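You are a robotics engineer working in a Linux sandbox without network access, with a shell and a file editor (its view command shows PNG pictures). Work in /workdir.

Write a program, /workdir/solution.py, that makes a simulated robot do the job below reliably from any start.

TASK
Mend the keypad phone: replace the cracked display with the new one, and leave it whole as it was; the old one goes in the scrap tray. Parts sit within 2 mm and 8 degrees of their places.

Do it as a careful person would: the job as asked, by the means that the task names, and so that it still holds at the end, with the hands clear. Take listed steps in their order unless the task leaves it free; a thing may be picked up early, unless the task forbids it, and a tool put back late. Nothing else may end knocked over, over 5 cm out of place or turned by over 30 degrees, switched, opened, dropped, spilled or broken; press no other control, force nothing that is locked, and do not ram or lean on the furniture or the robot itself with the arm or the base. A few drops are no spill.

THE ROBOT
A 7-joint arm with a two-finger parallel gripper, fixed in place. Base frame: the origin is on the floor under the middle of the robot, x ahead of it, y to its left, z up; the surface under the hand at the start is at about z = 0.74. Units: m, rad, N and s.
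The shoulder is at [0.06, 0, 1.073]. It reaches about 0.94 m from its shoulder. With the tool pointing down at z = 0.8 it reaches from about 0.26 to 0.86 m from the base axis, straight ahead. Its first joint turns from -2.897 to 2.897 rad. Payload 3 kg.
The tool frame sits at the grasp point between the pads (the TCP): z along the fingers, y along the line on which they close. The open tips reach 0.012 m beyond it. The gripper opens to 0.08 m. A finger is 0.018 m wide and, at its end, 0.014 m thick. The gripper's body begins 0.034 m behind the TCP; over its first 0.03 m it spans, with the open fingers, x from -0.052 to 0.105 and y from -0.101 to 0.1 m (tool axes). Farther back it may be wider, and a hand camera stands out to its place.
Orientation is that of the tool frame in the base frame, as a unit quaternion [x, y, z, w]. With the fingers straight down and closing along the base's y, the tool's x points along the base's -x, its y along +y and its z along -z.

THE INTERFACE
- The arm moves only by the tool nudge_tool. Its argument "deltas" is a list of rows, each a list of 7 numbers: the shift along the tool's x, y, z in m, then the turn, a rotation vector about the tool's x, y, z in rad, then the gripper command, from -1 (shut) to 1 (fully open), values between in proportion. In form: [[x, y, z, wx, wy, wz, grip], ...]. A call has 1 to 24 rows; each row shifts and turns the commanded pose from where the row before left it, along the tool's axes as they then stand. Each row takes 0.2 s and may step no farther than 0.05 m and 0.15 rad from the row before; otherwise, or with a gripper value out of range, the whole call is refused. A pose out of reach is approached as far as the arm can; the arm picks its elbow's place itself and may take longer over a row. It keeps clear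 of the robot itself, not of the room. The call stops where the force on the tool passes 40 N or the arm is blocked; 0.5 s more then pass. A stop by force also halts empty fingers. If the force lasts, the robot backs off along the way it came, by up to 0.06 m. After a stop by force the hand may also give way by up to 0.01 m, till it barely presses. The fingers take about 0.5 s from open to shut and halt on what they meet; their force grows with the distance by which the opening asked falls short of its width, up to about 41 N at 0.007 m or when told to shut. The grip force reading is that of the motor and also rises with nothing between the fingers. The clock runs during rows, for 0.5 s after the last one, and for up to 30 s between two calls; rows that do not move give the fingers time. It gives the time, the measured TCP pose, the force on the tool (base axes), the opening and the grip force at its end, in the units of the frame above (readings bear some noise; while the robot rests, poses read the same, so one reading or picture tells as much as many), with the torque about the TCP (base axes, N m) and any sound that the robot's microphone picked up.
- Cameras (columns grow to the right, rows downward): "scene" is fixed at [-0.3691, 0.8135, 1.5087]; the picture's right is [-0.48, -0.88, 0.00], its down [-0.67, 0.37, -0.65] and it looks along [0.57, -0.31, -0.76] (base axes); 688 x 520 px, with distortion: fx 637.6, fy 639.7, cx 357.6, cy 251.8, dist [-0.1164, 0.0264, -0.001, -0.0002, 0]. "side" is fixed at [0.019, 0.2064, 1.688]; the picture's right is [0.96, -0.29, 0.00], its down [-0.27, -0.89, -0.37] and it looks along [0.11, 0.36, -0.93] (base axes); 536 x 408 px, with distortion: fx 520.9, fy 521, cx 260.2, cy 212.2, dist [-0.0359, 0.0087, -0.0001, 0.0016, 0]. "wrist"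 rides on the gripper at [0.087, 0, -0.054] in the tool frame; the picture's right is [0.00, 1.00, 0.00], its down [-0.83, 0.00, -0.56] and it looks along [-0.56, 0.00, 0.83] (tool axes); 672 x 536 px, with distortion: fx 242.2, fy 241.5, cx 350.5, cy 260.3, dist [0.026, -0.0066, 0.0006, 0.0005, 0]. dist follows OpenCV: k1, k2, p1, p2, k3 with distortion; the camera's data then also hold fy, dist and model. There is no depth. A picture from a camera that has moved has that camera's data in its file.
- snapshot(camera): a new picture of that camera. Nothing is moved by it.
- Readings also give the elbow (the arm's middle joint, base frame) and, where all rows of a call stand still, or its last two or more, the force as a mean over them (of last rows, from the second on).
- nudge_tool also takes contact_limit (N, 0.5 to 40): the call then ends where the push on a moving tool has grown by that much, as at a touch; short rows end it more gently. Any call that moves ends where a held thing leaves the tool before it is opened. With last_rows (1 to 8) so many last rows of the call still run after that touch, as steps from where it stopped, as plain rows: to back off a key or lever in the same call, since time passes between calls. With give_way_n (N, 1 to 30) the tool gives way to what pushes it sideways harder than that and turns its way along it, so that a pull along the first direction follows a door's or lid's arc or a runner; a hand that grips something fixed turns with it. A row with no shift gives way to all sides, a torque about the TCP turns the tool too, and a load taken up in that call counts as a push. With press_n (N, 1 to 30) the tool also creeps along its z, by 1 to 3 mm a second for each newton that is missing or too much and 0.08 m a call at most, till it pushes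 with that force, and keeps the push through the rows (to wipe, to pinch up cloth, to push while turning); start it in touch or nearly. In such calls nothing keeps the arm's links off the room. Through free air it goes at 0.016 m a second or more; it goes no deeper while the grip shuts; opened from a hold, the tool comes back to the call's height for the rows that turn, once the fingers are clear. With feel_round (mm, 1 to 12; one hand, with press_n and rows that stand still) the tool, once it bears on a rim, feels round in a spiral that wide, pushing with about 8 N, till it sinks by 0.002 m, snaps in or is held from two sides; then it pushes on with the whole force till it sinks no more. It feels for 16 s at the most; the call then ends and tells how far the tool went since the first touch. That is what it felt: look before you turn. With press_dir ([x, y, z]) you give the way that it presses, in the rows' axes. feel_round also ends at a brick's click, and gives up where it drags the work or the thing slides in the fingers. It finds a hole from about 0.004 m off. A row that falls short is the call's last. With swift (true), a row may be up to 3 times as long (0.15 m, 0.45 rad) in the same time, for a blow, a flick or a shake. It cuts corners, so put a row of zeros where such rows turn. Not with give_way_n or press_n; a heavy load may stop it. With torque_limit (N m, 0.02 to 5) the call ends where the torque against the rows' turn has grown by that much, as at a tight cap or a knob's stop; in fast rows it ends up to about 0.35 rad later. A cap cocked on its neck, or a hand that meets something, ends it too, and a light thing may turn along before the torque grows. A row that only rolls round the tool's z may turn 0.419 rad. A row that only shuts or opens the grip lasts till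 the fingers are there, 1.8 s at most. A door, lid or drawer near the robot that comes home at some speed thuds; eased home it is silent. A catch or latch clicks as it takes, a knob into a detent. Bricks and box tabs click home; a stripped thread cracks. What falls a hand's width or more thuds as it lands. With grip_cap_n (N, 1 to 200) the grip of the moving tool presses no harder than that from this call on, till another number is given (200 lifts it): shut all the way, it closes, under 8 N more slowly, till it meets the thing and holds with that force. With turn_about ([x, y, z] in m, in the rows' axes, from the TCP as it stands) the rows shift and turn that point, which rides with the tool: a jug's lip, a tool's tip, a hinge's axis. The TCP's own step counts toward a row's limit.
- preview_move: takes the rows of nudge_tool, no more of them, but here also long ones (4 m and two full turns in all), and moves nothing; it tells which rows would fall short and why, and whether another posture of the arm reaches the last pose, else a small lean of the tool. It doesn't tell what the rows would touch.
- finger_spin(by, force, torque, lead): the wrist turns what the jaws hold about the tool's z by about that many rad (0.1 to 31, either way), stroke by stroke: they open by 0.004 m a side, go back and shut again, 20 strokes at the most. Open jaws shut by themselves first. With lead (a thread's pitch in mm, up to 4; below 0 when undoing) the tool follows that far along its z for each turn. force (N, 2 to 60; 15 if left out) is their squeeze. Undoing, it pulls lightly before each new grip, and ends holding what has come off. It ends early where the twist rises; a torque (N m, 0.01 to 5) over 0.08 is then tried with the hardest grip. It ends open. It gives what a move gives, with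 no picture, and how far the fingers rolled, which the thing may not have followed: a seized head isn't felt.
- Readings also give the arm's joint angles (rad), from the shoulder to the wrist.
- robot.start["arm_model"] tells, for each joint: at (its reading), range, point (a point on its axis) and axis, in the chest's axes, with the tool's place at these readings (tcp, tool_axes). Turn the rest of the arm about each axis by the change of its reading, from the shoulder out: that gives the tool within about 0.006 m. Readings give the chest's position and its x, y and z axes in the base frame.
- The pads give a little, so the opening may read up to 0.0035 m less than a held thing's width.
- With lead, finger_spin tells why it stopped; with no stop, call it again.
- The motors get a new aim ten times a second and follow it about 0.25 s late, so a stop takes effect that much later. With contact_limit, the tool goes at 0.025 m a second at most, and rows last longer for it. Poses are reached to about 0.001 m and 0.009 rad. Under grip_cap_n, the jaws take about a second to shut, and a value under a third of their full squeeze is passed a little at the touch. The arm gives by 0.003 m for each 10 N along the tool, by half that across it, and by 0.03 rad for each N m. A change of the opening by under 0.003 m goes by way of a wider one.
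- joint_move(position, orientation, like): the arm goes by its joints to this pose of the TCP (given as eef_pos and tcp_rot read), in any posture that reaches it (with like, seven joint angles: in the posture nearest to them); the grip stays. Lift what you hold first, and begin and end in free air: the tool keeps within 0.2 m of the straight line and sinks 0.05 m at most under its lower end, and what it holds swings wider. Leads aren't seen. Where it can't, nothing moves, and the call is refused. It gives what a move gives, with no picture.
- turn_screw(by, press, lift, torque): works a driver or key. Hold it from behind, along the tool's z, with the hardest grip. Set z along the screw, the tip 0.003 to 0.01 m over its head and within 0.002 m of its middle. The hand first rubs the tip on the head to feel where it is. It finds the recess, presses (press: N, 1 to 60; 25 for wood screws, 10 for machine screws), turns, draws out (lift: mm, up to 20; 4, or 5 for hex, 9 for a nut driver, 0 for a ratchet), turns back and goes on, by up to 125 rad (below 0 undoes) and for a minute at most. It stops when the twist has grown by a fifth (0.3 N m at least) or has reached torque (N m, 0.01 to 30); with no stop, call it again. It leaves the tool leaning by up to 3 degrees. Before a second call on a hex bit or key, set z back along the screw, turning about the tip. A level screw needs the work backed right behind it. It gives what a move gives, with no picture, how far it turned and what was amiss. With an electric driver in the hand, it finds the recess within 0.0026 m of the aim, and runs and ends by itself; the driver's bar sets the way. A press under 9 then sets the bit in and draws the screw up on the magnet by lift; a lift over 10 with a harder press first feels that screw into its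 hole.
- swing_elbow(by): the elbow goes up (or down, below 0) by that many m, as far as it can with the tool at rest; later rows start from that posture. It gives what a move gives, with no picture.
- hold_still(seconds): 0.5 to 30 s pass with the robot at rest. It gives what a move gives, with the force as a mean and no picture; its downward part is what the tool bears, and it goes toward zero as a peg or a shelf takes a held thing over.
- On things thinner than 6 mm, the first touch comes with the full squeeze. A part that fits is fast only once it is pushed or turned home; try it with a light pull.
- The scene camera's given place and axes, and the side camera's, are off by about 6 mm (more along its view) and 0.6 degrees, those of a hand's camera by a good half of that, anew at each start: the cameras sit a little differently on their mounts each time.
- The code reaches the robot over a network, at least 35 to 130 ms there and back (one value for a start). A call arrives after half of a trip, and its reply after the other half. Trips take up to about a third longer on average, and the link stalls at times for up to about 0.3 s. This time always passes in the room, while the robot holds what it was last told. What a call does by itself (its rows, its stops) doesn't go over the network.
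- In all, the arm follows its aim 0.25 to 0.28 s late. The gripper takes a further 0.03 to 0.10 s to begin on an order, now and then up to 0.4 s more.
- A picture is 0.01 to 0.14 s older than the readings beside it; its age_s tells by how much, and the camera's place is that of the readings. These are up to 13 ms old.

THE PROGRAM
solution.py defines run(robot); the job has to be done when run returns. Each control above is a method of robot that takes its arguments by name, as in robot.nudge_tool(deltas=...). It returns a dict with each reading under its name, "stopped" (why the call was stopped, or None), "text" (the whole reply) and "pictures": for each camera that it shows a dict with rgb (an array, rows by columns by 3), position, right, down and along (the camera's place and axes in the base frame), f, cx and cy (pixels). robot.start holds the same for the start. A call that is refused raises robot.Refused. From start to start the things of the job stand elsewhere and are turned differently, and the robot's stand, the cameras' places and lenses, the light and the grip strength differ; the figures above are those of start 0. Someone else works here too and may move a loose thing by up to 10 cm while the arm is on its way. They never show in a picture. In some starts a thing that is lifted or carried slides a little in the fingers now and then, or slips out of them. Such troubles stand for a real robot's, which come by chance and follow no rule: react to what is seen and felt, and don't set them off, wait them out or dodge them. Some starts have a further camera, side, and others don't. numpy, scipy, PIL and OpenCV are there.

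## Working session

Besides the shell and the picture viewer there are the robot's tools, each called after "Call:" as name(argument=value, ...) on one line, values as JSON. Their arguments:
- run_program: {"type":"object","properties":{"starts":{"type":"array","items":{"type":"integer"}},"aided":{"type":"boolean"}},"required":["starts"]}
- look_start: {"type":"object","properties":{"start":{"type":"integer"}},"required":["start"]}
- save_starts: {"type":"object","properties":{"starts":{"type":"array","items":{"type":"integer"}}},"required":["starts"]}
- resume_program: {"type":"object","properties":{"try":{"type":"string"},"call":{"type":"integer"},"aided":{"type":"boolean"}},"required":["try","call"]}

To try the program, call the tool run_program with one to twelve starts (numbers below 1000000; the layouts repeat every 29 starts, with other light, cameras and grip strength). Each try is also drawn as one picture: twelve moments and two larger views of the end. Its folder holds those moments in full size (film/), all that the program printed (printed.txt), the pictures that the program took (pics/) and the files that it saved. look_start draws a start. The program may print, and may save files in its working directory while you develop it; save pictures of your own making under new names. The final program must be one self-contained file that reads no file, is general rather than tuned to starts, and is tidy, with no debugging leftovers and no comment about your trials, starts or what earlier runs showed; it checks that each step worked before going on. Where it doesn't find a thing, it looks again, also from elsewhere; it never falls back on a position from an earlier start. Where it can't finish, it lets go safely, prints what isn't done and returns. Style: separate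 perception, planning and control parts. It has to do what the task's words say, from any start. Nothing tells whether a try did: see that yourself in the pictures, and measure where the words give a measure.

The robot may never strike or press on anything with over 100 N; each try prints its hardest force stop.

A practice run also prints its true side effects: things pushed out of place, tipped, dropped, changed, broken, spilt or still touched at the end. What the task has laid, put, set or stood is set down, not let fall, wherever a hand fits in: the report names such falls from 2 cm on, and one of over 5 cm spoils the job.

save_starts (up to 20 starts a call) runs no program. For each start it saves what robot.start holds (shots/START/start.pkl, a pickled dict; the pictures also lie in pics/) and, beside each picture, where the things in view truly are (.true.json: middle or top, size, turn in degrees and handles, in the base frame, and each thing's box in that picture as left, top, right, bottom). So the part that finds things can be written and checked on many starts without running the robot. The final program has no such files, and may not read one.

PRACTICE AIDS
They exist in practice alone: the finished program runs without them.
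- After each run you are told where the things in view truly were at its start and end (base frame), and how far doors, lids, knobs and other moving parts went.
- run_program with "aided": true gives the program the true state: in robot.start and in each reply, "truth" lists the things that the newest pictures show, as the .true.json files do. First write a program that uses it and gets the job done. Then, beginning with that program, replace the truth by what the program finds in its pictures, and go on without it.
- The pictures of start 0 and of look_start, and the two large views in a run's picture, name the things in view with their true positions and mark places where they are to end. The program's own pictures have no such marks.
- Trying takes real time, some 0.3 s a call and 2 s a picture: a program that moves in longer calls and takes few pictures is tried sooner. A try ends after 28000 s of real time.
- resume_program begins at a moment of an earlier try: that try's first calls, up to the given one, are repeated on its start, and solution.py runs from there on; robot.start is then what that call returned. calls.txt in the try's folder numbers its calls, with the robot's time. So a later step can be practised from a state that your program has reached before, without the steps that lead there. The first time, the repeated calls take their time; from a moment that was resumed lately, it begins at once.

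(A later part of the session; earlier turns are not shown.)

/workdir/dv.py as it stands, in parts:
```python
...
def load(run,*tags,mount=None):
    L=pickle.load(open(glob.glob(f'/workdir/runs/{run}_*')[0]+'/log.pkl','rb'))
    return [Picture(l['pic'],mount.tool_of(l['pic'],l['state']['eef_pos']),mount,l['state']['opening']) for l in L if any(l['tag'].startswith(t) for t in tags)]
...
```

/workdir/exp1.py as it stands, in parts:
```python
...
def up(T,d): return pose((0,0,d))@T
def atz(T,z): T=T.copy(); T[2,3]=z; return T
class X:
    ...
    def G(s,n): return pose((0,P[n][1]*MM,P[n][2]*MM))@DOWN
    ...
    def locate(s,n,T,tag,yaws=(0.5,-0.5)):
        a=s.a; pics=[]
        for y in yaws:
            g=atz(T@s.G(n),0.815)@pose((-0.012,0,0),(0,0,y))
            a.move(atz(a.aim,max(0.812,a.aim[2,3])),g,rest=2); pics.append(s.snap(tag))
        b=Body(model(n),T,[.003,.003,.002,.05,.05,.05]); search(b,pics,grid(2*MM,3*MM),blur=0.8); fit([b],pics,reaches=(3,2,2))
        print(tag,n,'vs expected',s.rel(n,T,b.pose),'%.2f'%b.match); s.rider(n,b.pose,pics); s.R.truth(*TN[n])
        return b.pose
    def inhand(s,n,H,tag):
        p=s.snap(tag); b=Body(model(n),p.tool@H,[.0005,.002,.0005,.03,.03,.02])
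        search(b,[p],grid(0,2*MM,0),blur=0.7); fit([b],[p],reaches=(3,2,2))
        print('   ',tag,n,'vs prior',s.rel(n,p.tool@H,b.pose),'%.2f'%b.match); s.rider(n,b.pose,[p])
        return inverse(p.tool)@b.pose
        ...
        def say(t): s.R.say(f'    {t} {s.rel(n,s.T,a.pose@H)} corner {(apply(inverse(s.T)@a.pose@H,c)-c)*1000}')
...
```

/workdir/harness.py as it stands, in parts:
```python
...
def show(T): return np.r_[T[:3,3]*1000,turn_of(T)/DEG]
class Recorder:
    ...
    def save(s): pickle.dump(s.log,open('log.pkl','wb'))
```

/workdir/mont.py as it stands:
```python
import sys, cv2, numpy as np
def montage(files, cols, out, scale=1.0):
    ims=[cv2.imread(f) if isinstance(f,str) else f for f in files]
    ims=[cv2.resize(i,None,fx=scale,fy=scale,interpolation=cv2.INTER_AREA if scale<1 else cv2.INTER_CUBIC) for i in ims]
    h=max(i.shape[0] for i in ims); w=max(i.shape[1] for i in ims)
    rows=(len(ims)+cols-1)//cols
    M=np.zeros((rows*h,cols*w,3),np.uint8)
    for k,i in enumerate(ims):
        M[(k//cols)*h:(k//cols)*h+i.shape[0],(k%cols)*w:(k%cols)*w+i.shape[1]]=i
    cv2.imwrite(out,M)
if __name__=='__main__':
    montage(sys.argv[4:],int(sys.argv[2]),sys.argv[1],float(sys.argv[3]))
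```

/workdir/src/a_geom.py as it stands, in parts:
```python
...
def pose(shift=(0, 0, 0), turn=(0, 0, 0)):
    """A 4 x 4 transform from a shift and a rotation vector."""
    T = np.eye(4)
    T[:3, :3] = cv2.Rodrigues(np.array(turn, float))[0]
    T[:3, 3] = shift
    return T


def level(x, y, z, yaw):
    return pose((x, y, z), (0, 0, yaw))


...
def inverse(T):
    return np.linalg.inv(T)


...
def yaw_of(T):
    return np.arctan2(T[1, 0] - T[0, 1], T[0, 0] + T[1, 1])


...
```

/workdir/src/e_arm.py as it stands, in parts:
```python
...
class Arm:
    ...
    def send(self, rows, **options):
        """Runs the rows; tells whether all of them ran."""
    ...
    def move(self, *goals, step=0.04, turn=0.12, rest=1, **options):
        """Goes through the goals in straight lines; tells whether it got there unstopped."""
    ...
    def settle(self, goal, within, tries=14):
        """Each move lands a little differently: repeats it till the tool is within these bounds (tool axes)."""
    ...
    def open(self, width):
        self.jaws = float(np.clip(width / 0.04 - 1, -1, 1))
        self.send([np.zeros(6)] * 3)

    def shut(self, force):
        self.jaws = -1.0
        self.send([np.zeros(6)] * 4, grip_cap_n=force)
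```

View /workdir/v/a.png

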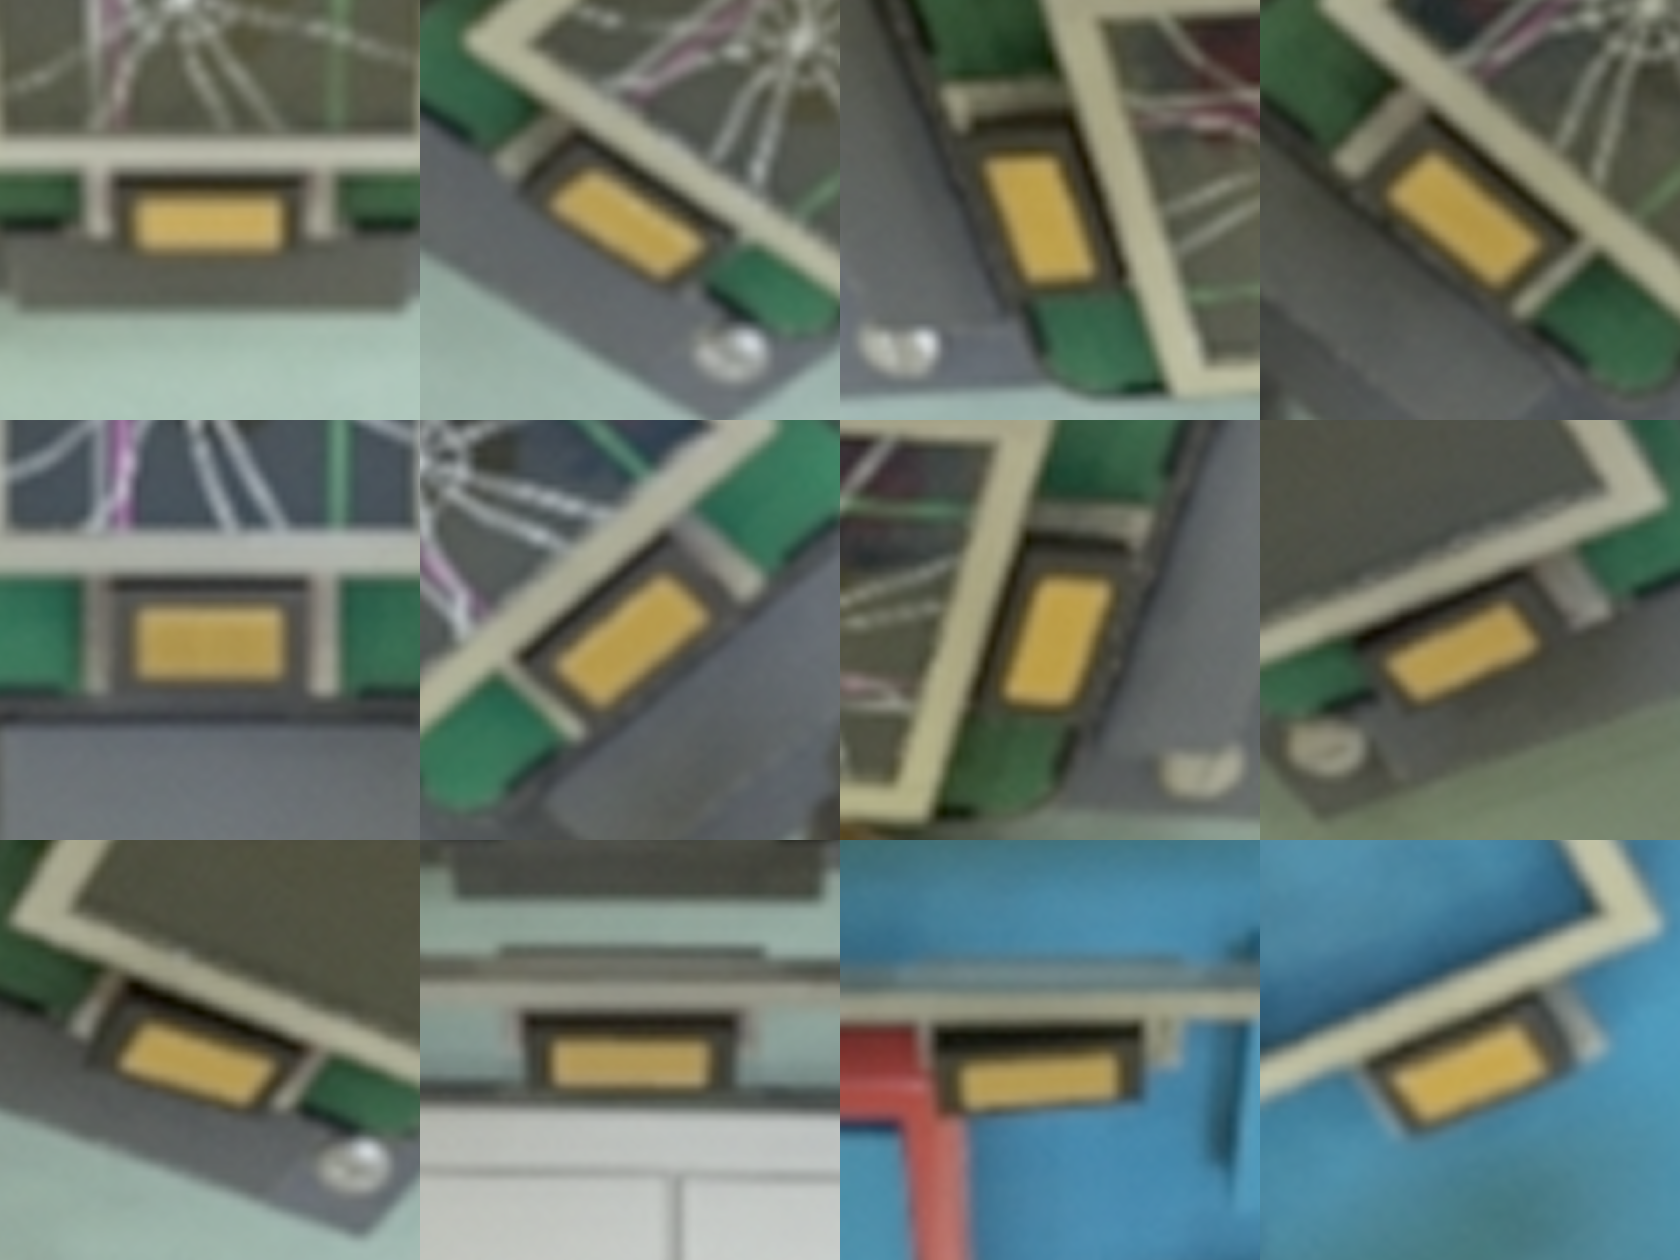

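```bash
cd /workdir; cat > solution.py <<'E'
import sys; sys.path.insert(0,'/workdir')
from exp1 import *
def run(robot):
    x=X(robot); a=x.a; T=x.T
    try:
        a.move(up(a.aim,0.01))
        for cap in (1,2,4,6,20):
            a.open(0.08); t=a.reading['time_s']; a.jaws=-1.0
            a.send([np.zeros(6)],grip_cap_n=cap); x.R.say(f'cap {cap} dt {a.reading["time_s"]-t:.2f}')
        a.open(0.046)
        F=level(-0.0357,0.4690,0.745,0)
        for k,(cap,dx) in enumerate(((1,0.0),(1,0.0005),(1,-0.001),(2,0.0005),(2,-0.001),(4,0.0005),(6,-0.0005))):
            print('=====',cap,dx,x.R.n)
            F=x.locate('frame',F,'rest')
            F=level(*F[:2,3],0.745,yaw_of(F))
            g=F@x.G('frame')@pose((0,dx,0)); a.open(0.0394+0.005)
            a.move(atz(g,0.805),up(g,0.005),step=0.03); a.move(g); a.settle(g,(0.0015,0.00015,0.0005),tries=25)
            a.shut(cap); x.R.say(f'   gentle {show(inverse(g)@a.pose)[:3]}')
            H=inverse(a.pose)@F; H[1,3]=0
            x.inhand('frame',H,'closed')
            a.shut(20); x.R.say('  shut'); x.inhand('frame',H,'shut')
            a.move(up(a.aim,0.006),step=0.001,rest=2); H=x.inhand('frame',H,'lifted')
            a.move(up(a.aim,-0.009),step=0.0007,contact_limit=2,rest=0); F=a.pose@H
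            a.open(0.045); x.inhand('frame',H,'opened'); a.move(atz(a.aim,0.805),step=0.015)
        x.locate('frame',F,'rest')
    finally: x.R.save()
E
```

```text
(no output)
```

Call:
resume_program(try="014_start0", call=104, aided=true)

```text
start 0: the program ran to its end; ended at 384 s after 165 calls; force stops 0; side effects: none; picture: runs/016_start0/film.png
truly, at the start (base frame, m): new display middle [0.197, 0.468, 0.755], turned 8.0 degrees; keypad middle [0.12, 0.572, 0.774], turned 0.0 degrees; menu rocker middle [0.12, 0.588, 0.777], turned 0.0 degrees; display frame middle [0.12, 0.625, 0.773], turned 0.0 degrees; front cover middle [0.12, 0.6, 0.774], turned 0.0 degrees; cracked display middle [0.12, 0.621, 0.772], turned 0.0 degrees; scrap top [0.237, 0.643, 0.744], turned -46.0 degrees; thumb nut middle [-0.193, 0.529, 0.752], turned 180.0 degrees; nylon washer middle [-0.238, 0.481, 0.755], turned 0.0 degrees; thumb nut middle [-0.193, 0.582, 0.752], turned 180.0 degrees; nylon washer middle [-0.238, 0.547, 0.755], turned 0.0 degrees; work rest middle [-0.035, 0.585, 0.75], turned 0.0 degrees; corner block middle [-0.301, 0.48, 0.753], turned 0.0 degrees; thumb nut middle [-0.193, 0.634, 0.752], turned 180.0 degrees; nylon washer middle [-0.238, 0.613, 0.755], turned 0.0 degrees; fittings board middle [-0.25, 0.58, 0.746], turned 0.0 degrees
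truly, at the end (base frame, m): new display middle [0.121, 0.621, 0.772], turned 0.0 degrees; ear speaker middle [-0.033, 0.517, 0.749], turned 0.0 degrees; keypad middle [-0.075, 0.678, 0.757], turned 0.0 degrees; menu rocker middle [-0.075, 0.694, 0.76], turned 0.0 degrees; display frame middle [-0.033, 0.493, 0.748], turned 0.0 degrees; front cover middle [0.0, 0.64, 0.757], turned 0.0 degrees; cracked display middle [0.237, 0.642, 0.746], turned 0.0 degrees; scrap top [0.237, 0.643, 0.744], turned -46.0 degrees; work rest middle [-0.035, 0.585, 0.75], turned 0.0 degrees; thumb nut middle [-0.193, 0.529, 0.752], turned 180.0 degrees; thumb nut middle [-0.193, 0.582, 0.752], turned 180.0 degrees; nylon washer middle [-0.238, 0.481, 0.755], turned 0.0 degrees; thumb nut middle [-0.193, 0.634, 0.752], turned 180.0 degrees; nylon washer middle [-0.238, 0.547, 0.755], turned 0.0 degrees; nylon washer middle [-0.238, 0.613, 0.755], turned 0.0 degrees; fittings board middle [-0.25, 0.58, 0.746], turned 0.0 degrees
2 0.12] [ 2.55 -0.06 -0.19] 1.00
    lifted frame vs prior [ 0.1   1.74  0.71 -0.12 -1.39 -0.44] 0.94
      rider [0.38 0.16 0.07] [ 1.73  0.15 -0.35] 1.00
    opened frame vs prior [-0.63 -0.74  0.34 -0.37  1.17 -0.2 ] 0.96
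      rider [0.31 0.35 0.05] [ 3.04  0.07 -0.12] 1.00
===== 4 0.0005 124
rest frame vs expected [ 0.03  0.22 -0.33 -0.66  0.95 -0.24] 0.93
      rider [0.28 0.35 0.17] [ 3.08  0.09 -0.15] 1.00
   truth display frame ([-0.032, 0.492, 0.748], 0.0, 0, [0.745, 0.75])
   truth ear speaker ([-0.032, 0.517, 0.749], -1.0, 0, [0.747, 0.751])
   gentle [-0.82 -0.13  0.1 ] [-32.6 489.9 758.8] F [0.21, -0.21, 0.01] M [0.0, -0.02, -0.01] op 0.0392 4.8   t 343.5
    closed frame vs prior [-0.06 -0.12  0.17 -0.36  0.02 -0.24] 0.95
      rider [0.39 0.38 0.12] [ 3.07  0.04 -0.2 ] 1.00
  shut [-32.6 489.9 758.8] F [-0.09, 0.13, 0.17] M [0.01, 0.0, 0.01] op 0.039 18.7   t 345.0
    shut frame vs prior [-0.05 -0.12  0.18 -0.37  0.01 -0.27] 0.95
      rider [0.38 0.38 0.12] [ 3.11  0.01 -0.22] 1.00
    lifted frame vs prior [-0.04 -0.12  0.15 -0.29 -0.08 -0.28] 0.97
      rider [0.37 0.36 0.11] [ 2.81  0.13 -0.25] 1.00
    opened frame vs prior [-0.11  0.41  0.26 -0.15  0.04 -0.04] 0.93
      rider [0.32 0.38 0.09] [ 2.63  0.44 -0.14] 1.00
===== 6 -0.0005 142
rest frame vs expected [ 0.07  0.24 -0.13 -0.63 -0.01 -0.  ] 0.93
      rider [0.31 0.12 0.34] [ 2.4   0.09 -0.77] 1.00
   truth display frame ([-0.033, 0.492, 0.748], 0.0, 0, [0.745, 0.75])
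   truth ear speaker ([-0.033, 0.517, 0.749], -1.0, 0, [0.747, 0.751])
   gentle [0.5  0.52 0.4 ] [-33.2 488.4 758.5] F [0.04, 0.21, -0.25] M [-0.05, 0.01, 0.01] op 0.0394 4.4   t 368.1
    closed frame vs prior [ 0.   -0.42  0.88 -0.25 -0.88  0.08] 0.92
      rider [0.41 0.21 0.12] [ 2.19 -0.26  0.19] 1.00
  shut [-33.2 488.4 758.5] F [0.12, 0.08, -0.01] M [-0.01, 0.01, -0.02] op 0.0388 19.4   t 369.6
    shut frame vs prior [ 0.   -0.4   0.87 -0.24 -0.89  0.07] 0.91
      rider [0.41 0.2  0.12] [ 2.16 -0.28  0.19] 1.00
    lifted frame vs prior [ 0.01 -0.36  0.83 -0.12 -0.89  0.07] 0.85
      rider [0.4  0.16 0.08] [ 1.36 -0.2   0.23] 1.00
    opened frame vs prior [ 0.39  0.12  0.35 -0.39  0.72 -0.14] 0.98
      rider [0.36 0.24 0.06] [2.21 0.06 0.02] 1.00
rest frame vs expected [-0.05 -0.45 -0.13 -0.81  0.67 -0.02] 0.93
      rider [0.31 0.29 0.18] [1.42 0.02 0.04] 1.00
   truth display frame ([-0.033, 0.493, 0.748], 0.0, 0, [0.745, 0.75])
   truth ear speaker ([-0.033, 0.517, 0.749], 0.0, 0, [0.747, 0.751])
```

```bash
cd /workdir; ls runs | tail -1; cut -c1-200 runs/016*/printed.txt
```

```text
016_start0
cap 1 dt 5.60 [120.2 632.9 825.3] F [-0.07, -0.01, 0.03] M [0.0, -0.02, -0.01] op 0.0 8.2   t 163.6
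cap 2 dt 5.60 [120.2 632.9 825.3] F [-0.05, -0.05, -0.02] M [0.01, -0.03, 0.01] op 0.0 10.3   t 170.8
cap 4 dt 5.60 [120.2 632.9 825.3] F [0.05, -0.08, -0.02] M [-0.01, 0.01, 0.01] op 0.0002 24.9   t 178.0
cap 6 dt 5.60 [120.2 632.9 825.3] F [-0.08, 0.04, 0.06] M [0.0, -0.01, -0.01] op 0.0 8.1   t 185.2
cap 20 dt 4.00 [120.2 632.9 825.3] F [-0.03, 0.11, -0.1] M [-0.01, -0.05, -0.02] op 0.0001 23.6   t 190.8
===== 1 0.0 12
rest frame vs expected [ 0.2  -1.05  0.09 -0.97 -0.01  0.29] 0.93
      rider [0.01 0.03 0.31] [ 2.09 -0.12 -0.31] 1.00
   truth display frame ([-0.036, 0.493, 0.748], 0.0, 0, [0.745, 0.75])
   truth ear speaker ([-0.036, 0.518, 0.749], 0.0, 0, [0.747, 0.751])
   gentle [-0.14  0.3  -0.2 ] [-35.8 490.1 759.1] F [0.0, 0.01, 0.05] M [-0.01, -0.06, 0.02] op 0.0393 3.1   t 213.6
    closed frame vs prior [ 0.07  0.22  0.82  0.   -1.53  0.31] 0.95
      rider [0.35 0.33 0.05] [ 1.87 -0.31  0.17] 1.00
  shut [-35.8 490.1 759.1] F [-0.02, -0.06, -0.05] M [-0.01, 0.01, -0.01] op 0.0387 18.1   t 215.2
    shut frame vs prior [ 0.07  0.24  0.81  0.01 -1.56  0.3 ] 0.92
      rider [0.35 0.34 0.05] [ 1.75 -0.22  0.05] 1.00
    lifted frame vs prior [ 0.08  0.27  0.78  0.14 -1.7   0.26] 0.94
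      rider [0.34 0.28 0.01] [ 1.09 -0.09  0.09] 1.00
    opened frame vs prior [-0.01 -0.39  0.13 -0.51  1.35 -0.06] 0.93
      rider [0.39 0.24 0.04] [3.4  0.06 0.19] 1.00
===== 1 0.0005 38
rest frame vs expected [-0.08 -0.52 -0.03 -1.17  1.6  -0.04] 0.93
      rider [ 0.31 -0.05  0.39] [ 1.09 -0.2   0.59] 1.00
   truth display frame ([-0.035, 0.494, 0.748], 1.0, 0, [0.745, 0.75])
   truth ear speaker ([-0.035, 0.518, 0.749], 1.0, 0, [0.747, 0.751])
   gentle [ 0.21 -0.1  -0.4 ] [-35.6 490.3 759.3] F [-0.13, -0.05, -0.1] M [0.02, 0.03, 0.02] op 0.0394 2.2   t 244.6
    closed frame vs prior [-0.06  0.12  0.61 -0.33  1.79 -0.25] 0.92
      rider [-0.06  0.36  0.05] [ 2.28  0.15 -0.02] 1.00
  shut [-35.6 490.3 759.3] F [0.18, -0.06, -0.02] M [0.01, 0.03, 0.01] op 0.0388 18.2   t 246.2
    shut frame vs prior [-0.06  0.15  0.58 -0.31  1.77 -0.27] 0.91
      rider [-0.05  0.37  0.05] [2.24 0.24 0.02] 1.00
    lifted frame vs prior [-0.04  0.08  0.6  -0.23  1.77 -0.31] 0.96
      rider [-0.09  0.34  0.03] [1.74 0.18 0.03] 1.00
    opened frame vs prior [ 0.02 -0.45  0.03 -0.27 -1.68  0.04] 0.96
      rider [-0.11  0.31  0.02] [ 3.09 -0.15  0.13] 1.00
===== 1 -0.001 64
rest frame vs expected [ 0.21  0.36 -0.69 -0.63 -1.46  0.29] 0.93
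      rider [-0.1   0.28  0.16] [ 3.06 -0.22 -0.17] 1.00
   truth display frame ([-0.036, 0.493, 0.748], 0.0, 0, [0.745, 0.75])
   truth ear speaker ([-0.036, 0.517, 0.749], 0.0, 0, [0.747, 0.751])
   gentle [ 1.56 -0.05  0.3 ] [-34.5 488.1 758.6] F [-0.17, 0.07, 0.06] M [0.0, 0.02, 0.01] op 0.0398 2.3   t 271.5
    closed frame vs prior [ 0.27  0.42  1.06 -0.04 -3.78  0.44] 0.95
      rider [0.25 0.36 0.09] [ 2.68 -0.52  0.11] 1.00
  shut [-34.5 488.1 758.5] F [-0.17, -0.04, 0.16] M [0.01, 0.03, -0.02] op 0.0387 18.0   t 273.0
    shut frame vs prior [ 0.26  0.47  1.02 -0.03 -3.82  0.46] 0.94
      rider [0.22 0.36 0.08] [ 2.64 -0.63  0.04] 1.00
    lifted frame vs prior [ 0.32  0.61  0.9   0.16 -3.96  0.45] 0.89
      rider [0.19 0.29 0.05] [ 1.72 -0.46 -0.05] 1.00
    opened frame vs prior [-0.2  -1.43 -0.03 -0.57  3.39 -0.39] 0.94
      rider [0.14 0.35 0.04] [ 2.39  0.23 -0.16] 1.00
===== 2 0.0005 86
rest frame vs expected [-0.03 -0.5  -0.48 -1.1   3.37 -0.43] 0.93
      rider [0.08 0.3  0.27] [ 2.76  0.11 -0.13] 1.00
   truth display frame ([-0.035, 0.492, 0.748], 1.0, 0, [0.745, 0.75])
   truth ear speaker ([-0.035, 0.516, 0.749], 0.0, 0, [0.747, 0.751])
   gentle [0.86 0.09 0.4 ] [-35.3 487.7 758.5] F [0.17, 0.03, -0.08] M [-0.03, 0.03, -0.02] op 0.0392 5.1   t 294.6
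    closed frame vs prior [-0.25  0.34  0.64 -0.29  1.45  0.03] 0.96
      rider [-0.02  0.35  0.1 ] [ 2.32  0.26 -0.15] 1.00
  shut [-35.3 487.7 758.5] F [-0.18, -0.04, 0.03] M [0.01, -0.01, 0.01] op 0.0389 18.8   t 296.2
    shut frame vs prior [-0.25  0.32  0.65 -0.29  1.46  0.02] 0.97
      rider [-0.02  0.35  0.09] [ 2.21  0.21 -0.19] 1.00
    lifted frame vs prior [-0.25  0.34  0.59 -0.15  1.44  0.05] 0.97
      rider [-0.01  0.31  0.07] [ 1.45  0.15 -0.19] 1.00
    opened frame vs prior [-0.01 -0.46  0.13 -0.25 -1.34  0.02] 0.96
      rider [-0.14  0.4   0.05] [ 2.22  0.31 -0.14] 1.00
===== 2 -0.001 104
rest frame vs expected [-0.04 -0.01 -0.16 -0.84 -1.34  0.09] 0.93
      rider [-0.08  0.12  0.34] [ 2.31 -0.02  0.09] 1.00
   truth display frame ([-0.034, 0.491, 0.748], 1.0, 0, [0.745, 0.75])
   truth ear speaker ([-0.034, 0.516, 0.749], 0.0, 0, [0.747, 0.751])
   gentle [ 0.31 -0.14  0.3 ] [-32.9 487.4 758.6] F [-0.03, -0.12, -0.04] M [0.01, -0.02, -0.04] op 0.0395 4.7   t 319.6
    closed frame vs prior [ 0.07  1.79  0.73 -0.32 -1.19 -0.41] 0.97
      rider [0.41 0.22 0.12] [ 2.56 -0.03 -0.21] 1.00
  shut [-32.9 487.3 758.6] F [0.14, 0.01, 0.06] M [-0.01, 0.04, -0.04] op 0.0388 18.7   t 321.2
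    shut frame vs prior [ 0.07  1.79  0.73 -0.33 -1.24 -0.44] 0.97
      rider [0.4  0.22 0.12] [ 2.55 -0.06 -0.19] 1.00
    lifted frame vs prior [ 0.1   1.74  0.71 -0.12 -1.39 -0.44] 0.94
      rider [0.38 0.16 0.07] [ 1.73  0.15 -0.35] 1.00
    opened frame vs prior [-0.63 -0.74  0.34 -0.37  1.17 -0.2 ] 0.96
      rider [0.31 0.35 0.05] [ 3.04  0.07 -0.12] 1.00
===== 4 0.0005 124
rest frame vs expected [ 0.03  0.22 -0.33 -0.66  0.95 -0.24] 0.93
      rider [0.28 0.35 0.17] [ 3.08  0.09 -0.15] 1.00
   truth display frame ([-0.032, 0.492, 0.748], 0.0, 0, [0.745, 0.75])
   truth ear speaker ([-0.032, 0.517, 0.749], -1.0, 0, [0.747, 0.751])
   gentle [-0.82 -0.13  0.1 ] [-32.6 489.9 758.8] F [0.21, -0.21, 0.01] M [0.0, -0.02, -0.01] op 0.0392 4.8   t 343.5
    closed frame vs prior [-0.06 -0.12  0.17 -0.36  0.02 -0.24] 0.95
      rider [0.39 0.38 0.12] [ 3.07  0.04 -0.2 ] 1.00
  shut [-32.6 489.9 758.8] F [-0.09, 0.13, 0.17] M [0.01, 0.0, 0.01] op 0.039 18.7   t 345.0
    shut frame vs prior [-0.05 -0.12  0.18 -0.37  0.01 -0.27] 0.95
      rider [0.38 0.38 0.12] [ 3.11  0.01 -0.22] 1.00
    lifted frame vs prior [-0.04 -0.12  0.15 -0.29 -0.08 -0.28] 0.97
      rider [0.37 0.36 0.11] [ 2.81  0.13 -0.25] 1.00
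    opened frame vs prior [-0.11  0.41  0.26 -0.15  0.04 -0.04] 0.93
      rider [0.32 0.38 0.09] [ 2.63  0.44 -0.14] 1.00
===== 6 -0.0005 142
rest frame vs expected [ 0.07  0.24 -0.13 -0.63 -0.01 -0.  ] 0.93
      rider [0.31 0.12 0.34] [ 2.4   0.09 -0.77] 1.00
   truth display frame ([-0.033, 0.492, 0.748], 0.0, 0, [0.745, 0.75])
   truth ear speaker ([-0.033, 0.517, 0.749], -1.0, 0, [0.747, 0.751])
   gentle [0.5  0.52 0.4 ] [-33.2 488.4 758.5] F [0.04, 0.21, -0.25] M [-0.05, 0.01, 0.01] op 0.0394 4.4   t 368.1
    closed frame vs prior [ 0.   -0.42  0.88 -0.25 -0.88  0.08] 0.92
      rider [0.41 0.21 0.12] [ 2.19 -0.26  0.19] 1.00
  shut [-33.2 488.4 758.5] F [0.12, 0.08, -0.01] M [-0.01, 0.01, -0.02] op 0.0388 19.4   t 369.6
    shut frame vs prior [ 0.   -0.4   0.87 -0.24 -0.89  0.07] 0.91
      rider [0.41 0.2  0.12] [ 2.16 -0.28  0.19] 1.00
    lifted frame vs prior [ 0.01 -0.36  0.83 -0.12 -0.89  0.07] 0.85
      rider [0.4  0.16 0.08] [ 1.36 -0.2   0.23] 1.00
    opened frame vs prior [ 0.39  0.12  0.35 -0.39  0.72 -0.14] 0.98
      rider [0.36 0.24 0.06] [2.21 0.06 0.02] 1.00
rest frame vs expected [-0.05 -0.45 -0.13 -0.81  0.67 -0.02] 0.93
      rider [0.31 0.29 0.18] [1.42 0.02 0.04] 1.00
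   truth display frame ([-0.033, 0.493, 0.748], 0.0, 0, [0.745, 0.75])
   truth ear speaker ([-0.033, 0.517, 0.749], 0.0, 0, [0.747, 0.751])
```

```bash
cd /workdir; cat > t3.py <<'E'
from dv import *
import json
def truth(s):
    out={}
    for f in glob.glob(f'shots/{s}/pics/*.true.json'):
        d=json.load(open(f))
        for t in (d if isinstance(d,list) else d.get('things',d)): out[t['name']]=t
    return out
if __name__=='__main__':
  print(json.load(open(glob.glob('shots/0/pics/*scene.true.json')[0])).__repr__()[:900])
  for s in range(29):
    S=pickle.load(open(f'shots/{s}/start.pkl','rb')); t=truth(s)
    g=lambda n: (np.array(t[n].get('centre',t[n].get('top')))[:2],t[n].get('yaw')) if n in t else None
    print(s,np.array(S['eef_pos']),np.array(S['tcp_rot']),np.array(S['joint angles']),list(S['pictures']),g('front cover'),g('new display'),g('scrap'))
  montage([f'shots/{s}/pics/000_scene.png' for s in range(1,16)],5,'v/a.png',0.55)
  montage([f'shots/{s}/pics/000_scene.png' for s in range(16,29)],5,'v/b.png',0.55)
E
python t3.py
```

```text
{'time_s': 0.0, 'things': [{'name': 'new display', 'centre': [0.197, 0.468, 0.755], 'size': [0.036, 0.042, 0.004], 'yaw': 8.0, 'tilt': 0, 'foot_top_z': [0.753, 0.757], 'box': [358, 221, 393, 248]}, {'name': 'keypad', 'centre': [0.12, 0.572, 0.774], 'size': [0.04, 0.049, 0.008], 'yaw': 0.0, 'tilt': 0, 'foot_top_z': [0.77, 0.778], 'box': [319, 271, 359, 301]}, {'name': 'menu rocker', 'centre': [0.12, 0.588, 0.777], 'size': [0.015, 0.012, 0.005], 'yaw': 0.0, 'tilt': 0, 'foot_top_z': [0.775, 0.78], 'box': [323, 284, 335, 296]}, {'name': 'display frame', 'centre': [0.12, 0.625, 0.773], 'size': [0.039, 0.06, 0.005], 'yaw': 0.0, 'tilt': 0, 'foot_top_z': [0.77, 0.775]}, {'name': 'front cover', 'centre': [0.12, 0.6, 0.774], 'size':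 [0.05, 0.116, 0.008], 'yaw': 0.0, 'tilt': 0, 'foot_top_z': [0.77, 0.778], 'box': [278, 267, 365, 324]}, {'name': 'cracked display', 'centre': [0.12, 0.621, 0.772], 'si
0 [-0.12  0.47  1.03] [0. 1. 0. 0.] [ 1.44 -0.09  0.5   2.28  0.06  0.94  1.9 ] ['scene', 'wrist', 'side'] (array([0.12, 0.6 ]), 0.0) (array([0.2 , 0.47]), 8.0) (array([0.24, 0.64]), -46.0)
1 [ 0.4  -0.06  1.02] [0. 1. 0. 0.] [-0.16 -0.58 -0.01  2.77 -0.01  0.95 -0.17] ['scene', 'wrist', 'side'] (array([ 0.45, -0.42]), -90.0) (array([ 0.32, -0.55]), -98.0) (array([ 0.51, -0.57]), -90.0)
2 [0.23 0.39 1.09] [0. 1. 0. 0.] [ 1.13 -0.39  0.03  2.44  0.01  1.09  1.16] ['scene', 'wrist', 'side'] (array([0.27, 0.55]), 0.0) (array([0.46, 0.49]), -6.0) (array([0.42, 0.6 ]), 0.0)
3 [0.35 0.34 1.07] [0. 1. 0. 0.] [ 0.85 -0.31  0.    2.4   0.    1.05  0.85] ['scene', 'wrist', 'side'] (array([0.47, 0.5 ]), 0.0) (array([0.66, 0.43]), 33.0) (array([0.59, 0.57]), 173.0)
4 [ 0.48 -0.01  1.06] [0. 1. 0. 0.] [ 0.   -0.37 -0.01  2.48 -0.01  1.03 -0.01] ['scene', 'wrist', 'side'] (array([0.57, 0.45]), 0.0) (array([0.69, 0.34]), 24.0) (array([0.69, 0.49]), 114.0)
5 [0.37 0.39 1.03] [0. 1. 0. 0.] [ 0.9  -0.09  0.    2.29  0.    0.94  0.91] ['scene', 'wrist', 'side'] (array([0.57, 0.45]), 0.0) (array([0.7 , 0.39]), 19.0) (array([0.72, 0.51]), 0.0)
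6 [0.47 0.11 1.01] [0. 1. 0. 0.] [ 0.24 -0.29  0.01  2.55  0.    0.88  0.25] ['scene', 'wrist', 'side'] (array([0.57, 0.45]), 0.0) (array([0.67, 0.35]), 26.0) (array([0.72, 0.51]), 0.0)
7 [0.26 0.49 1.03] [0. 1. 0. 0.] [ 1.19 -0.02  0.    2.21  0.    0.95  1.19] ['scene', 'wrist', 'side'] (array([0.52, 0.45]), 0.0) (array([0.66, 0.34]), -5.0) (array([0.68, 0.51]), 0.0)
8 [ 0.49 -0.01  1.01] [0. 1. 0. 0.] [ 0.   -0.26 -0.01  2.53 -0.01  0.87 -0.01] ['scene', 'wrist', 'side'] (array([0.52, 0.5 ]), 0.0) (array([0.67, 0.42]), 13.0) (array([0.68, 0.56]), 0.0)
9 [0.49 0.06 1.07] [0. 1. 0. 0.] [ 0.12 -0.32  0.01  2.43  0.    1.04  0.13] ['scene', 'wrist', 'side'] (array([0.52, 0.55]), 0.0) (array([0.64, 0.42]), 14.0) (array([0.68, 0.6 ]), 0.0)
10 [0.39 0.32 1.05] [0. 1. 0. 0.] [ 0.77 -0.23  0.    2.38  0.    0.98  0.77] ['scene', 'wrist', 'side'] (array([0.12, 0.7 ]), 0.0) (array([0.29, 0.59]), 15.0) (array([0.28, 0.76]), 0.0)
11 [0.4  0.17 1.08] [0. 1. 0. 0.] [ 0.42 -0.52  0.04  2.57  0.02  1.1   0.45] ['scene', 'wrist', 'side'] (array([0.52, 0.55]), 0.0) (array([0.63, 0.43]), 33.0) (array([0.64, 0.59]), -54.0)
12 [0.36 0.43 1.04] [0. 1. 0. 0.] [ 0.96 -0.04  0.01  2.2   0.    0.99  0.97] ['scene', 'wrist', 'side'] (array([0.47, 0.55]), 0.0) (array([0.63, 0.43]), -14.0) (array([0.61, 0.59]), 106.0)
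13 [0.15 0.4  1.06] [0. 1. 0. 0.] [ 1.32 -0.4   0.03  2.53  0.01  1.01  1.33] ['scene', 'wrist', 'side'] (array([0.52, 0.5 ]), 0.0) (array([0.63, 0.38]), -29.0) (array([0.68, 0.56]), 0.0)
14 [0.35 0.31 1.1 ] [0. 1. 0. 0.] [ 0.83 -0.4   0.    2.42  0.    1.13  0.83] ['scene', 'wrist', 'side'] (array([0.47, 0.45]), 0.0) (array([0.55, 0.32]), 13.0) (array([0.59, 0.49]), 122.0)
15 [0.47 0.25 1.03] [0. 1. 0. 0.] [ 0.55 -0.15  0.    2.36  0.    0.93  0.55] ['scene', 'wrist', 'side'] (array([0.47, 0.5 ]), 0.0) (array([0.66, 0.42]), -28.0) (array([0.62, 0.56]), 0.0)
16 [-0.05  0.41  1.01] [0. 1. 0. 0.] [ 1.29 -0.34  0.55  2.56  0.22  0.88  1.67] ['scene', 'wrist', 'side'] (array([0.27, 0.65]), 0.0) (array([0.39, 0.58]), -27.0) (array([0.42, 0.7 ]), 0.0)
17 [0.4  0.28 1.05] [0. 1. 0. 0.] [ 0.65 -0.31  0.03  2.45  0.01  1.    0.68] ['scene', 'wrist', 'side'] (array([0.47, 0.55]), 0.0) (array([0.65, 0.47]), 2.0) (array([0.62, 0.6 ]), 0.0)
18 [0.37 0.31 1.04] [0. 1. 0. 0.] [ 0.78 -0.28  0.01  2.47  0.    0.96  0.78] ['scene', 'wrist', 'side'] (array([0.37, 0.55]), 0.0) (array([0.45, 0.47]), 7.0) (array([0.53, 0.6 ]), 0.0)
19 [-0.03  0.42  1.1 ] [0. 1. 0. 0.] [ 1.08 -0.49  0.63  2.39  0.3   1.18  1.53] ['scene', 'wrist', 'side'] (array([0.37, 0.5 ]), 0.0) (array([0.55, 0.4 ]), 26.0) (array([0.53, 0.56]), 0.0)
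20 [0.39 0.04 1.07] [0. 1. 0. 0.] [ 0.2  -0.69 -0.08  2.71 -0.05  1.12  0.16] ['scene', 'wrist', 'side'] (array([0.47, 0.55]), 0.0) (array([0.61, 0.42]), 6.0) (array([0.62, 0.6 ]), 0.0)
21 [0.43 0.16 1.09] [0. 1. 0. 0.] [ 0.39 -0.46  0.01  2.5   0.01  1.11  0.4 ] ['scene', 'wrist', 'side'] (array([0.27, 0.55]), 0.0) (array([0.52, 0.59]), -1.0) (array([0.38, 0.6 ]), -100.0)
22 [0.49 0.09 1.06] [ 0.  1. -0.  0.] [ 0.55 -0.33 -0.33  2.42 -0.12  1.03  0.3 ] ['scene', 'wrist', 'side'] (array([0.42, 0.45]), 0.0) (array([0.58, 0.39]), 24.0) (array([0.57, 0.51]), 0.0)
23 [0.12 0.39 1.09] [0. 1. 0. 0.] [ 1.36 -0.48  0.06  2.52  0.03  1.11  1.4 ] ['scene', 'wrist', 'side'] (array([0.57, 0.55]), 0.0) (array([0.68, 0.43]), 36.0) (array([0.69, 0.6 ]), -146.0)
24 [0.4  0.28 1.07] [0. 1. 0. 0.] [ 0.66 -0.33  0.04  2.42  0.01  1.04  0.68] ['scene', 'wrist', 'side'] (array([0.22, 0.6 ]), 0.0) (array([0.32, 0.47]), -9.0) (array([0.33, 0.65]), -63.0)
25 [0.3  0.37 1.  ] [0. 1. 0. 0.] [ 0.99 -0.23  0.01  2.52  0.    0.85  1.  ] ['scene', 'wrist', 'side'] (array([0.65, 0.34]), -45.0) (array([0.67, 0.19]), -8.0) (array([0.8 , 0.27]), -45.0)
26 [0.17 0.42 1.05] [0. 1. 0. 0.] [ 1.29 -0.3   0.02  2.46  0.01  0.99  1.31] ['scene', 'wrist', 'side'] (array([0.42, 0.45]), 0.0) (array([0.55, 0.34]), -23.0) (array([0.56, 0.49]), 161.0)
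27 [0.25 0.36 1.  ] [0. 1. 0. 0.] [ 1.07 -0.32  0.02  2.61  0.01  0.85  1.09] ['scene', 'wrist', 'side'] (array([0.42, 0.5 ]), 0.0) (array([0.54, 0.4 ]), -8.0) (array([0.56, 0.53]), -167.0)
28 [0.35 0.33 1.04] [0. 1. 0. 0.] [ 0.93 -0.28 -0.08  2.46 -0.03  0.96  0.87] ['scene', 'wrist', 'side'] (array([0.58, 0.41]), -45.0) (array([0.61, 0.25]), -41.0) (array([0.73, 0.34]), -45.0)
```

View /workdir/v/a.png

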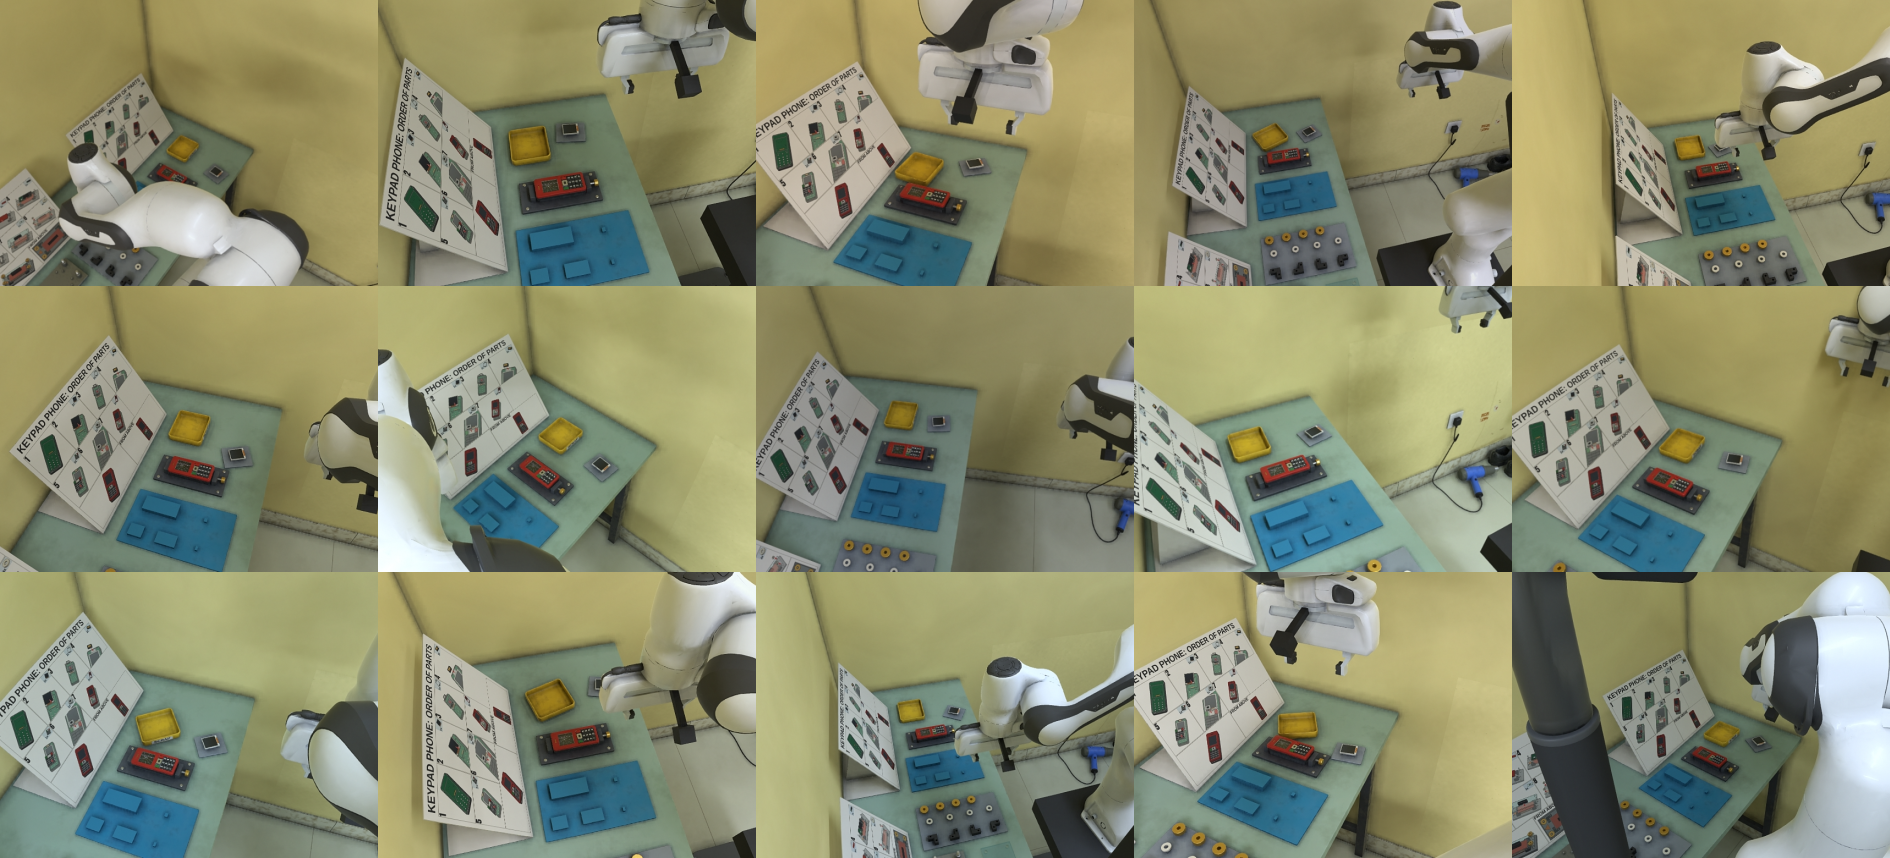

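View /workdir/v/b.png

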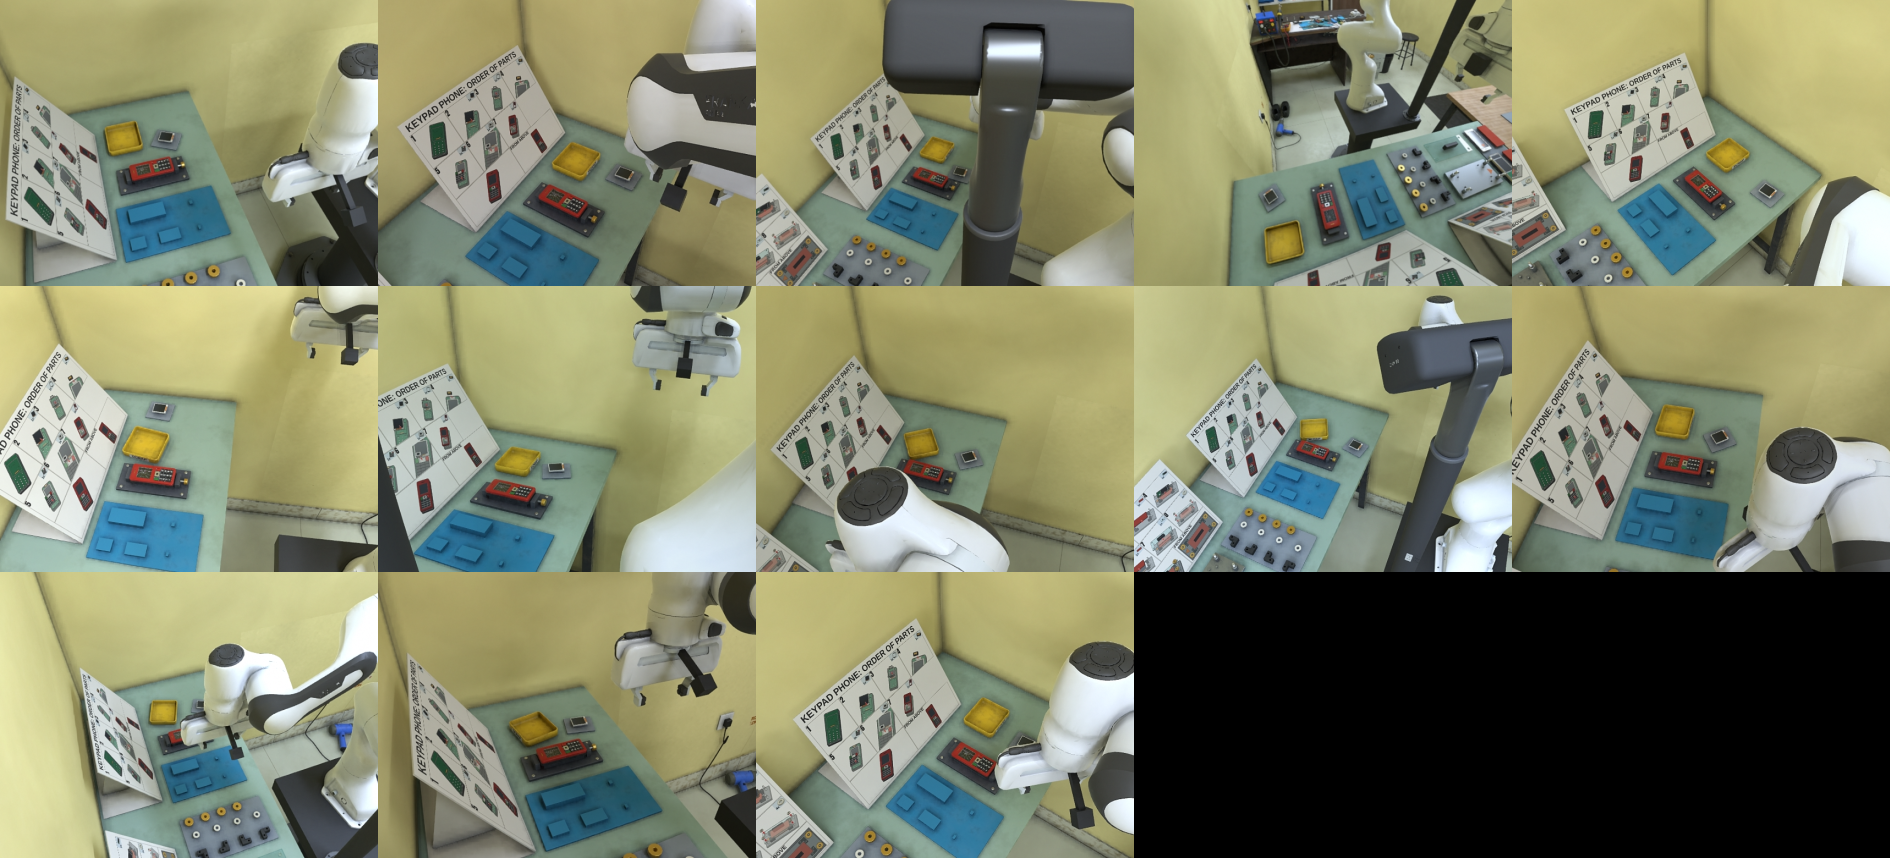

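```bash
cd /workdir; cat > t4.py <<'E'
from t3 import *
S=pickle.load(open('shots/23/start.pkl','rb')); print({k:v for k,v in S.items() if k not in('pictures','text')})
for s in range(29):
    S=pickle.load(open(f'shots/{s}/start.pkl','rb')); t=truth(s); J=S['arm_model']['joints'] if 'joints' in S['arm_model'] else None
    sh=np.array(S['chest position'])+np.array(J[1]['point'])
    r=lambda n: np.linalg.norm(np.array(t[n].get('centre',t[n].get('top')))[:2]-sh[:2])
    print(s,sh*1000,'%.3f %.3f %.3f'%(r('front cover'),r('new display'),r('scrap')),np.array(S['pictures']['side']['position']),np.array(S['pictures']['scene']['position']))
E
python t4.py; grep -l preview runs/*/calls.txt; grep -h -i -A2 preview runs/00[3-8]*/printed.txt | head -20
```

```text
{'stopped': None, 'time_s': 0.0, 'eef_pos': [0.1197, 0.3911, 1.0861], 'tcp_rot': [0.0, 1.0, 0.0, 0.0], 'contact_force': [-0.4, 0.1, -0.7], 'ft_torque': [-0.01, -0.01, -0.02], 'opening': 0.08, 'gripper_force': 0.1, 'joint angles': [1.36, -0.48, 0.056, 2.515, 0.028, 1.107, 1.395], 'elbow': [0.0387, -0.0697, 1.3917], 'chest position': [0.0, -0.0, 1.0729], 'chest axes': [[1.0, 0.0, 0.0], [0.0, 1.0, 0.0], [0.0, 0.0, 1.0]], 'arm_model': {'at': [1.35874, -0.48031, 0.0555, 2.51467, 0.02862, 1.10724, 1.39504], 'range': [[-2.86234, 2.86234], [-1.72788, 1.72788], [-2.86234, 2.86234], [0.10472, 3.03687], [-2.86234, 2.86234], [-0.57596, 3.12414], [-3.64774, 2.07694]], 'point': [[0.06, 0.0, 0.0], [0.06, 0.0, 0.0], [0.0293, -0.1428, 0.2802], [0.0402, -0.0704, 0.3183], [0.1043, 0.3045, 0.2202], [0.1043, 0.3045, 0.2202], [0.1197, 0.3911, 0.1132]], 'axis': [[0.0, 0.0, 1.0], [-0.9776, 0.2104, 0.0], [-0.0972, -0.4518, 0.8868], [-0.9865, 0.162, -0.0256], [0.1562, 0.8805, -0.4475], [-0.9846, 0.1747, -0.0001], [0.0, -0.0003, -1.0]], 'slides':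 [False, False, False, False, False, False, False], 'tcp': [0.1197, 0.3911, 0.0132], 'tool_axes': [[-1.0, -0.0001, 0.0], [-0.0001, 1.0, -0.0003], [0.0, -0.0003, -1.0]]}}Traceback (most recent call last):
  File "/workdir/t4.py", line 5, in <module>
    sh=np.array(S['chest position'])+np.array(J[1]['point'])
                                              ~^^^
TypeError: 'NoneType' object is not subscriptable
```

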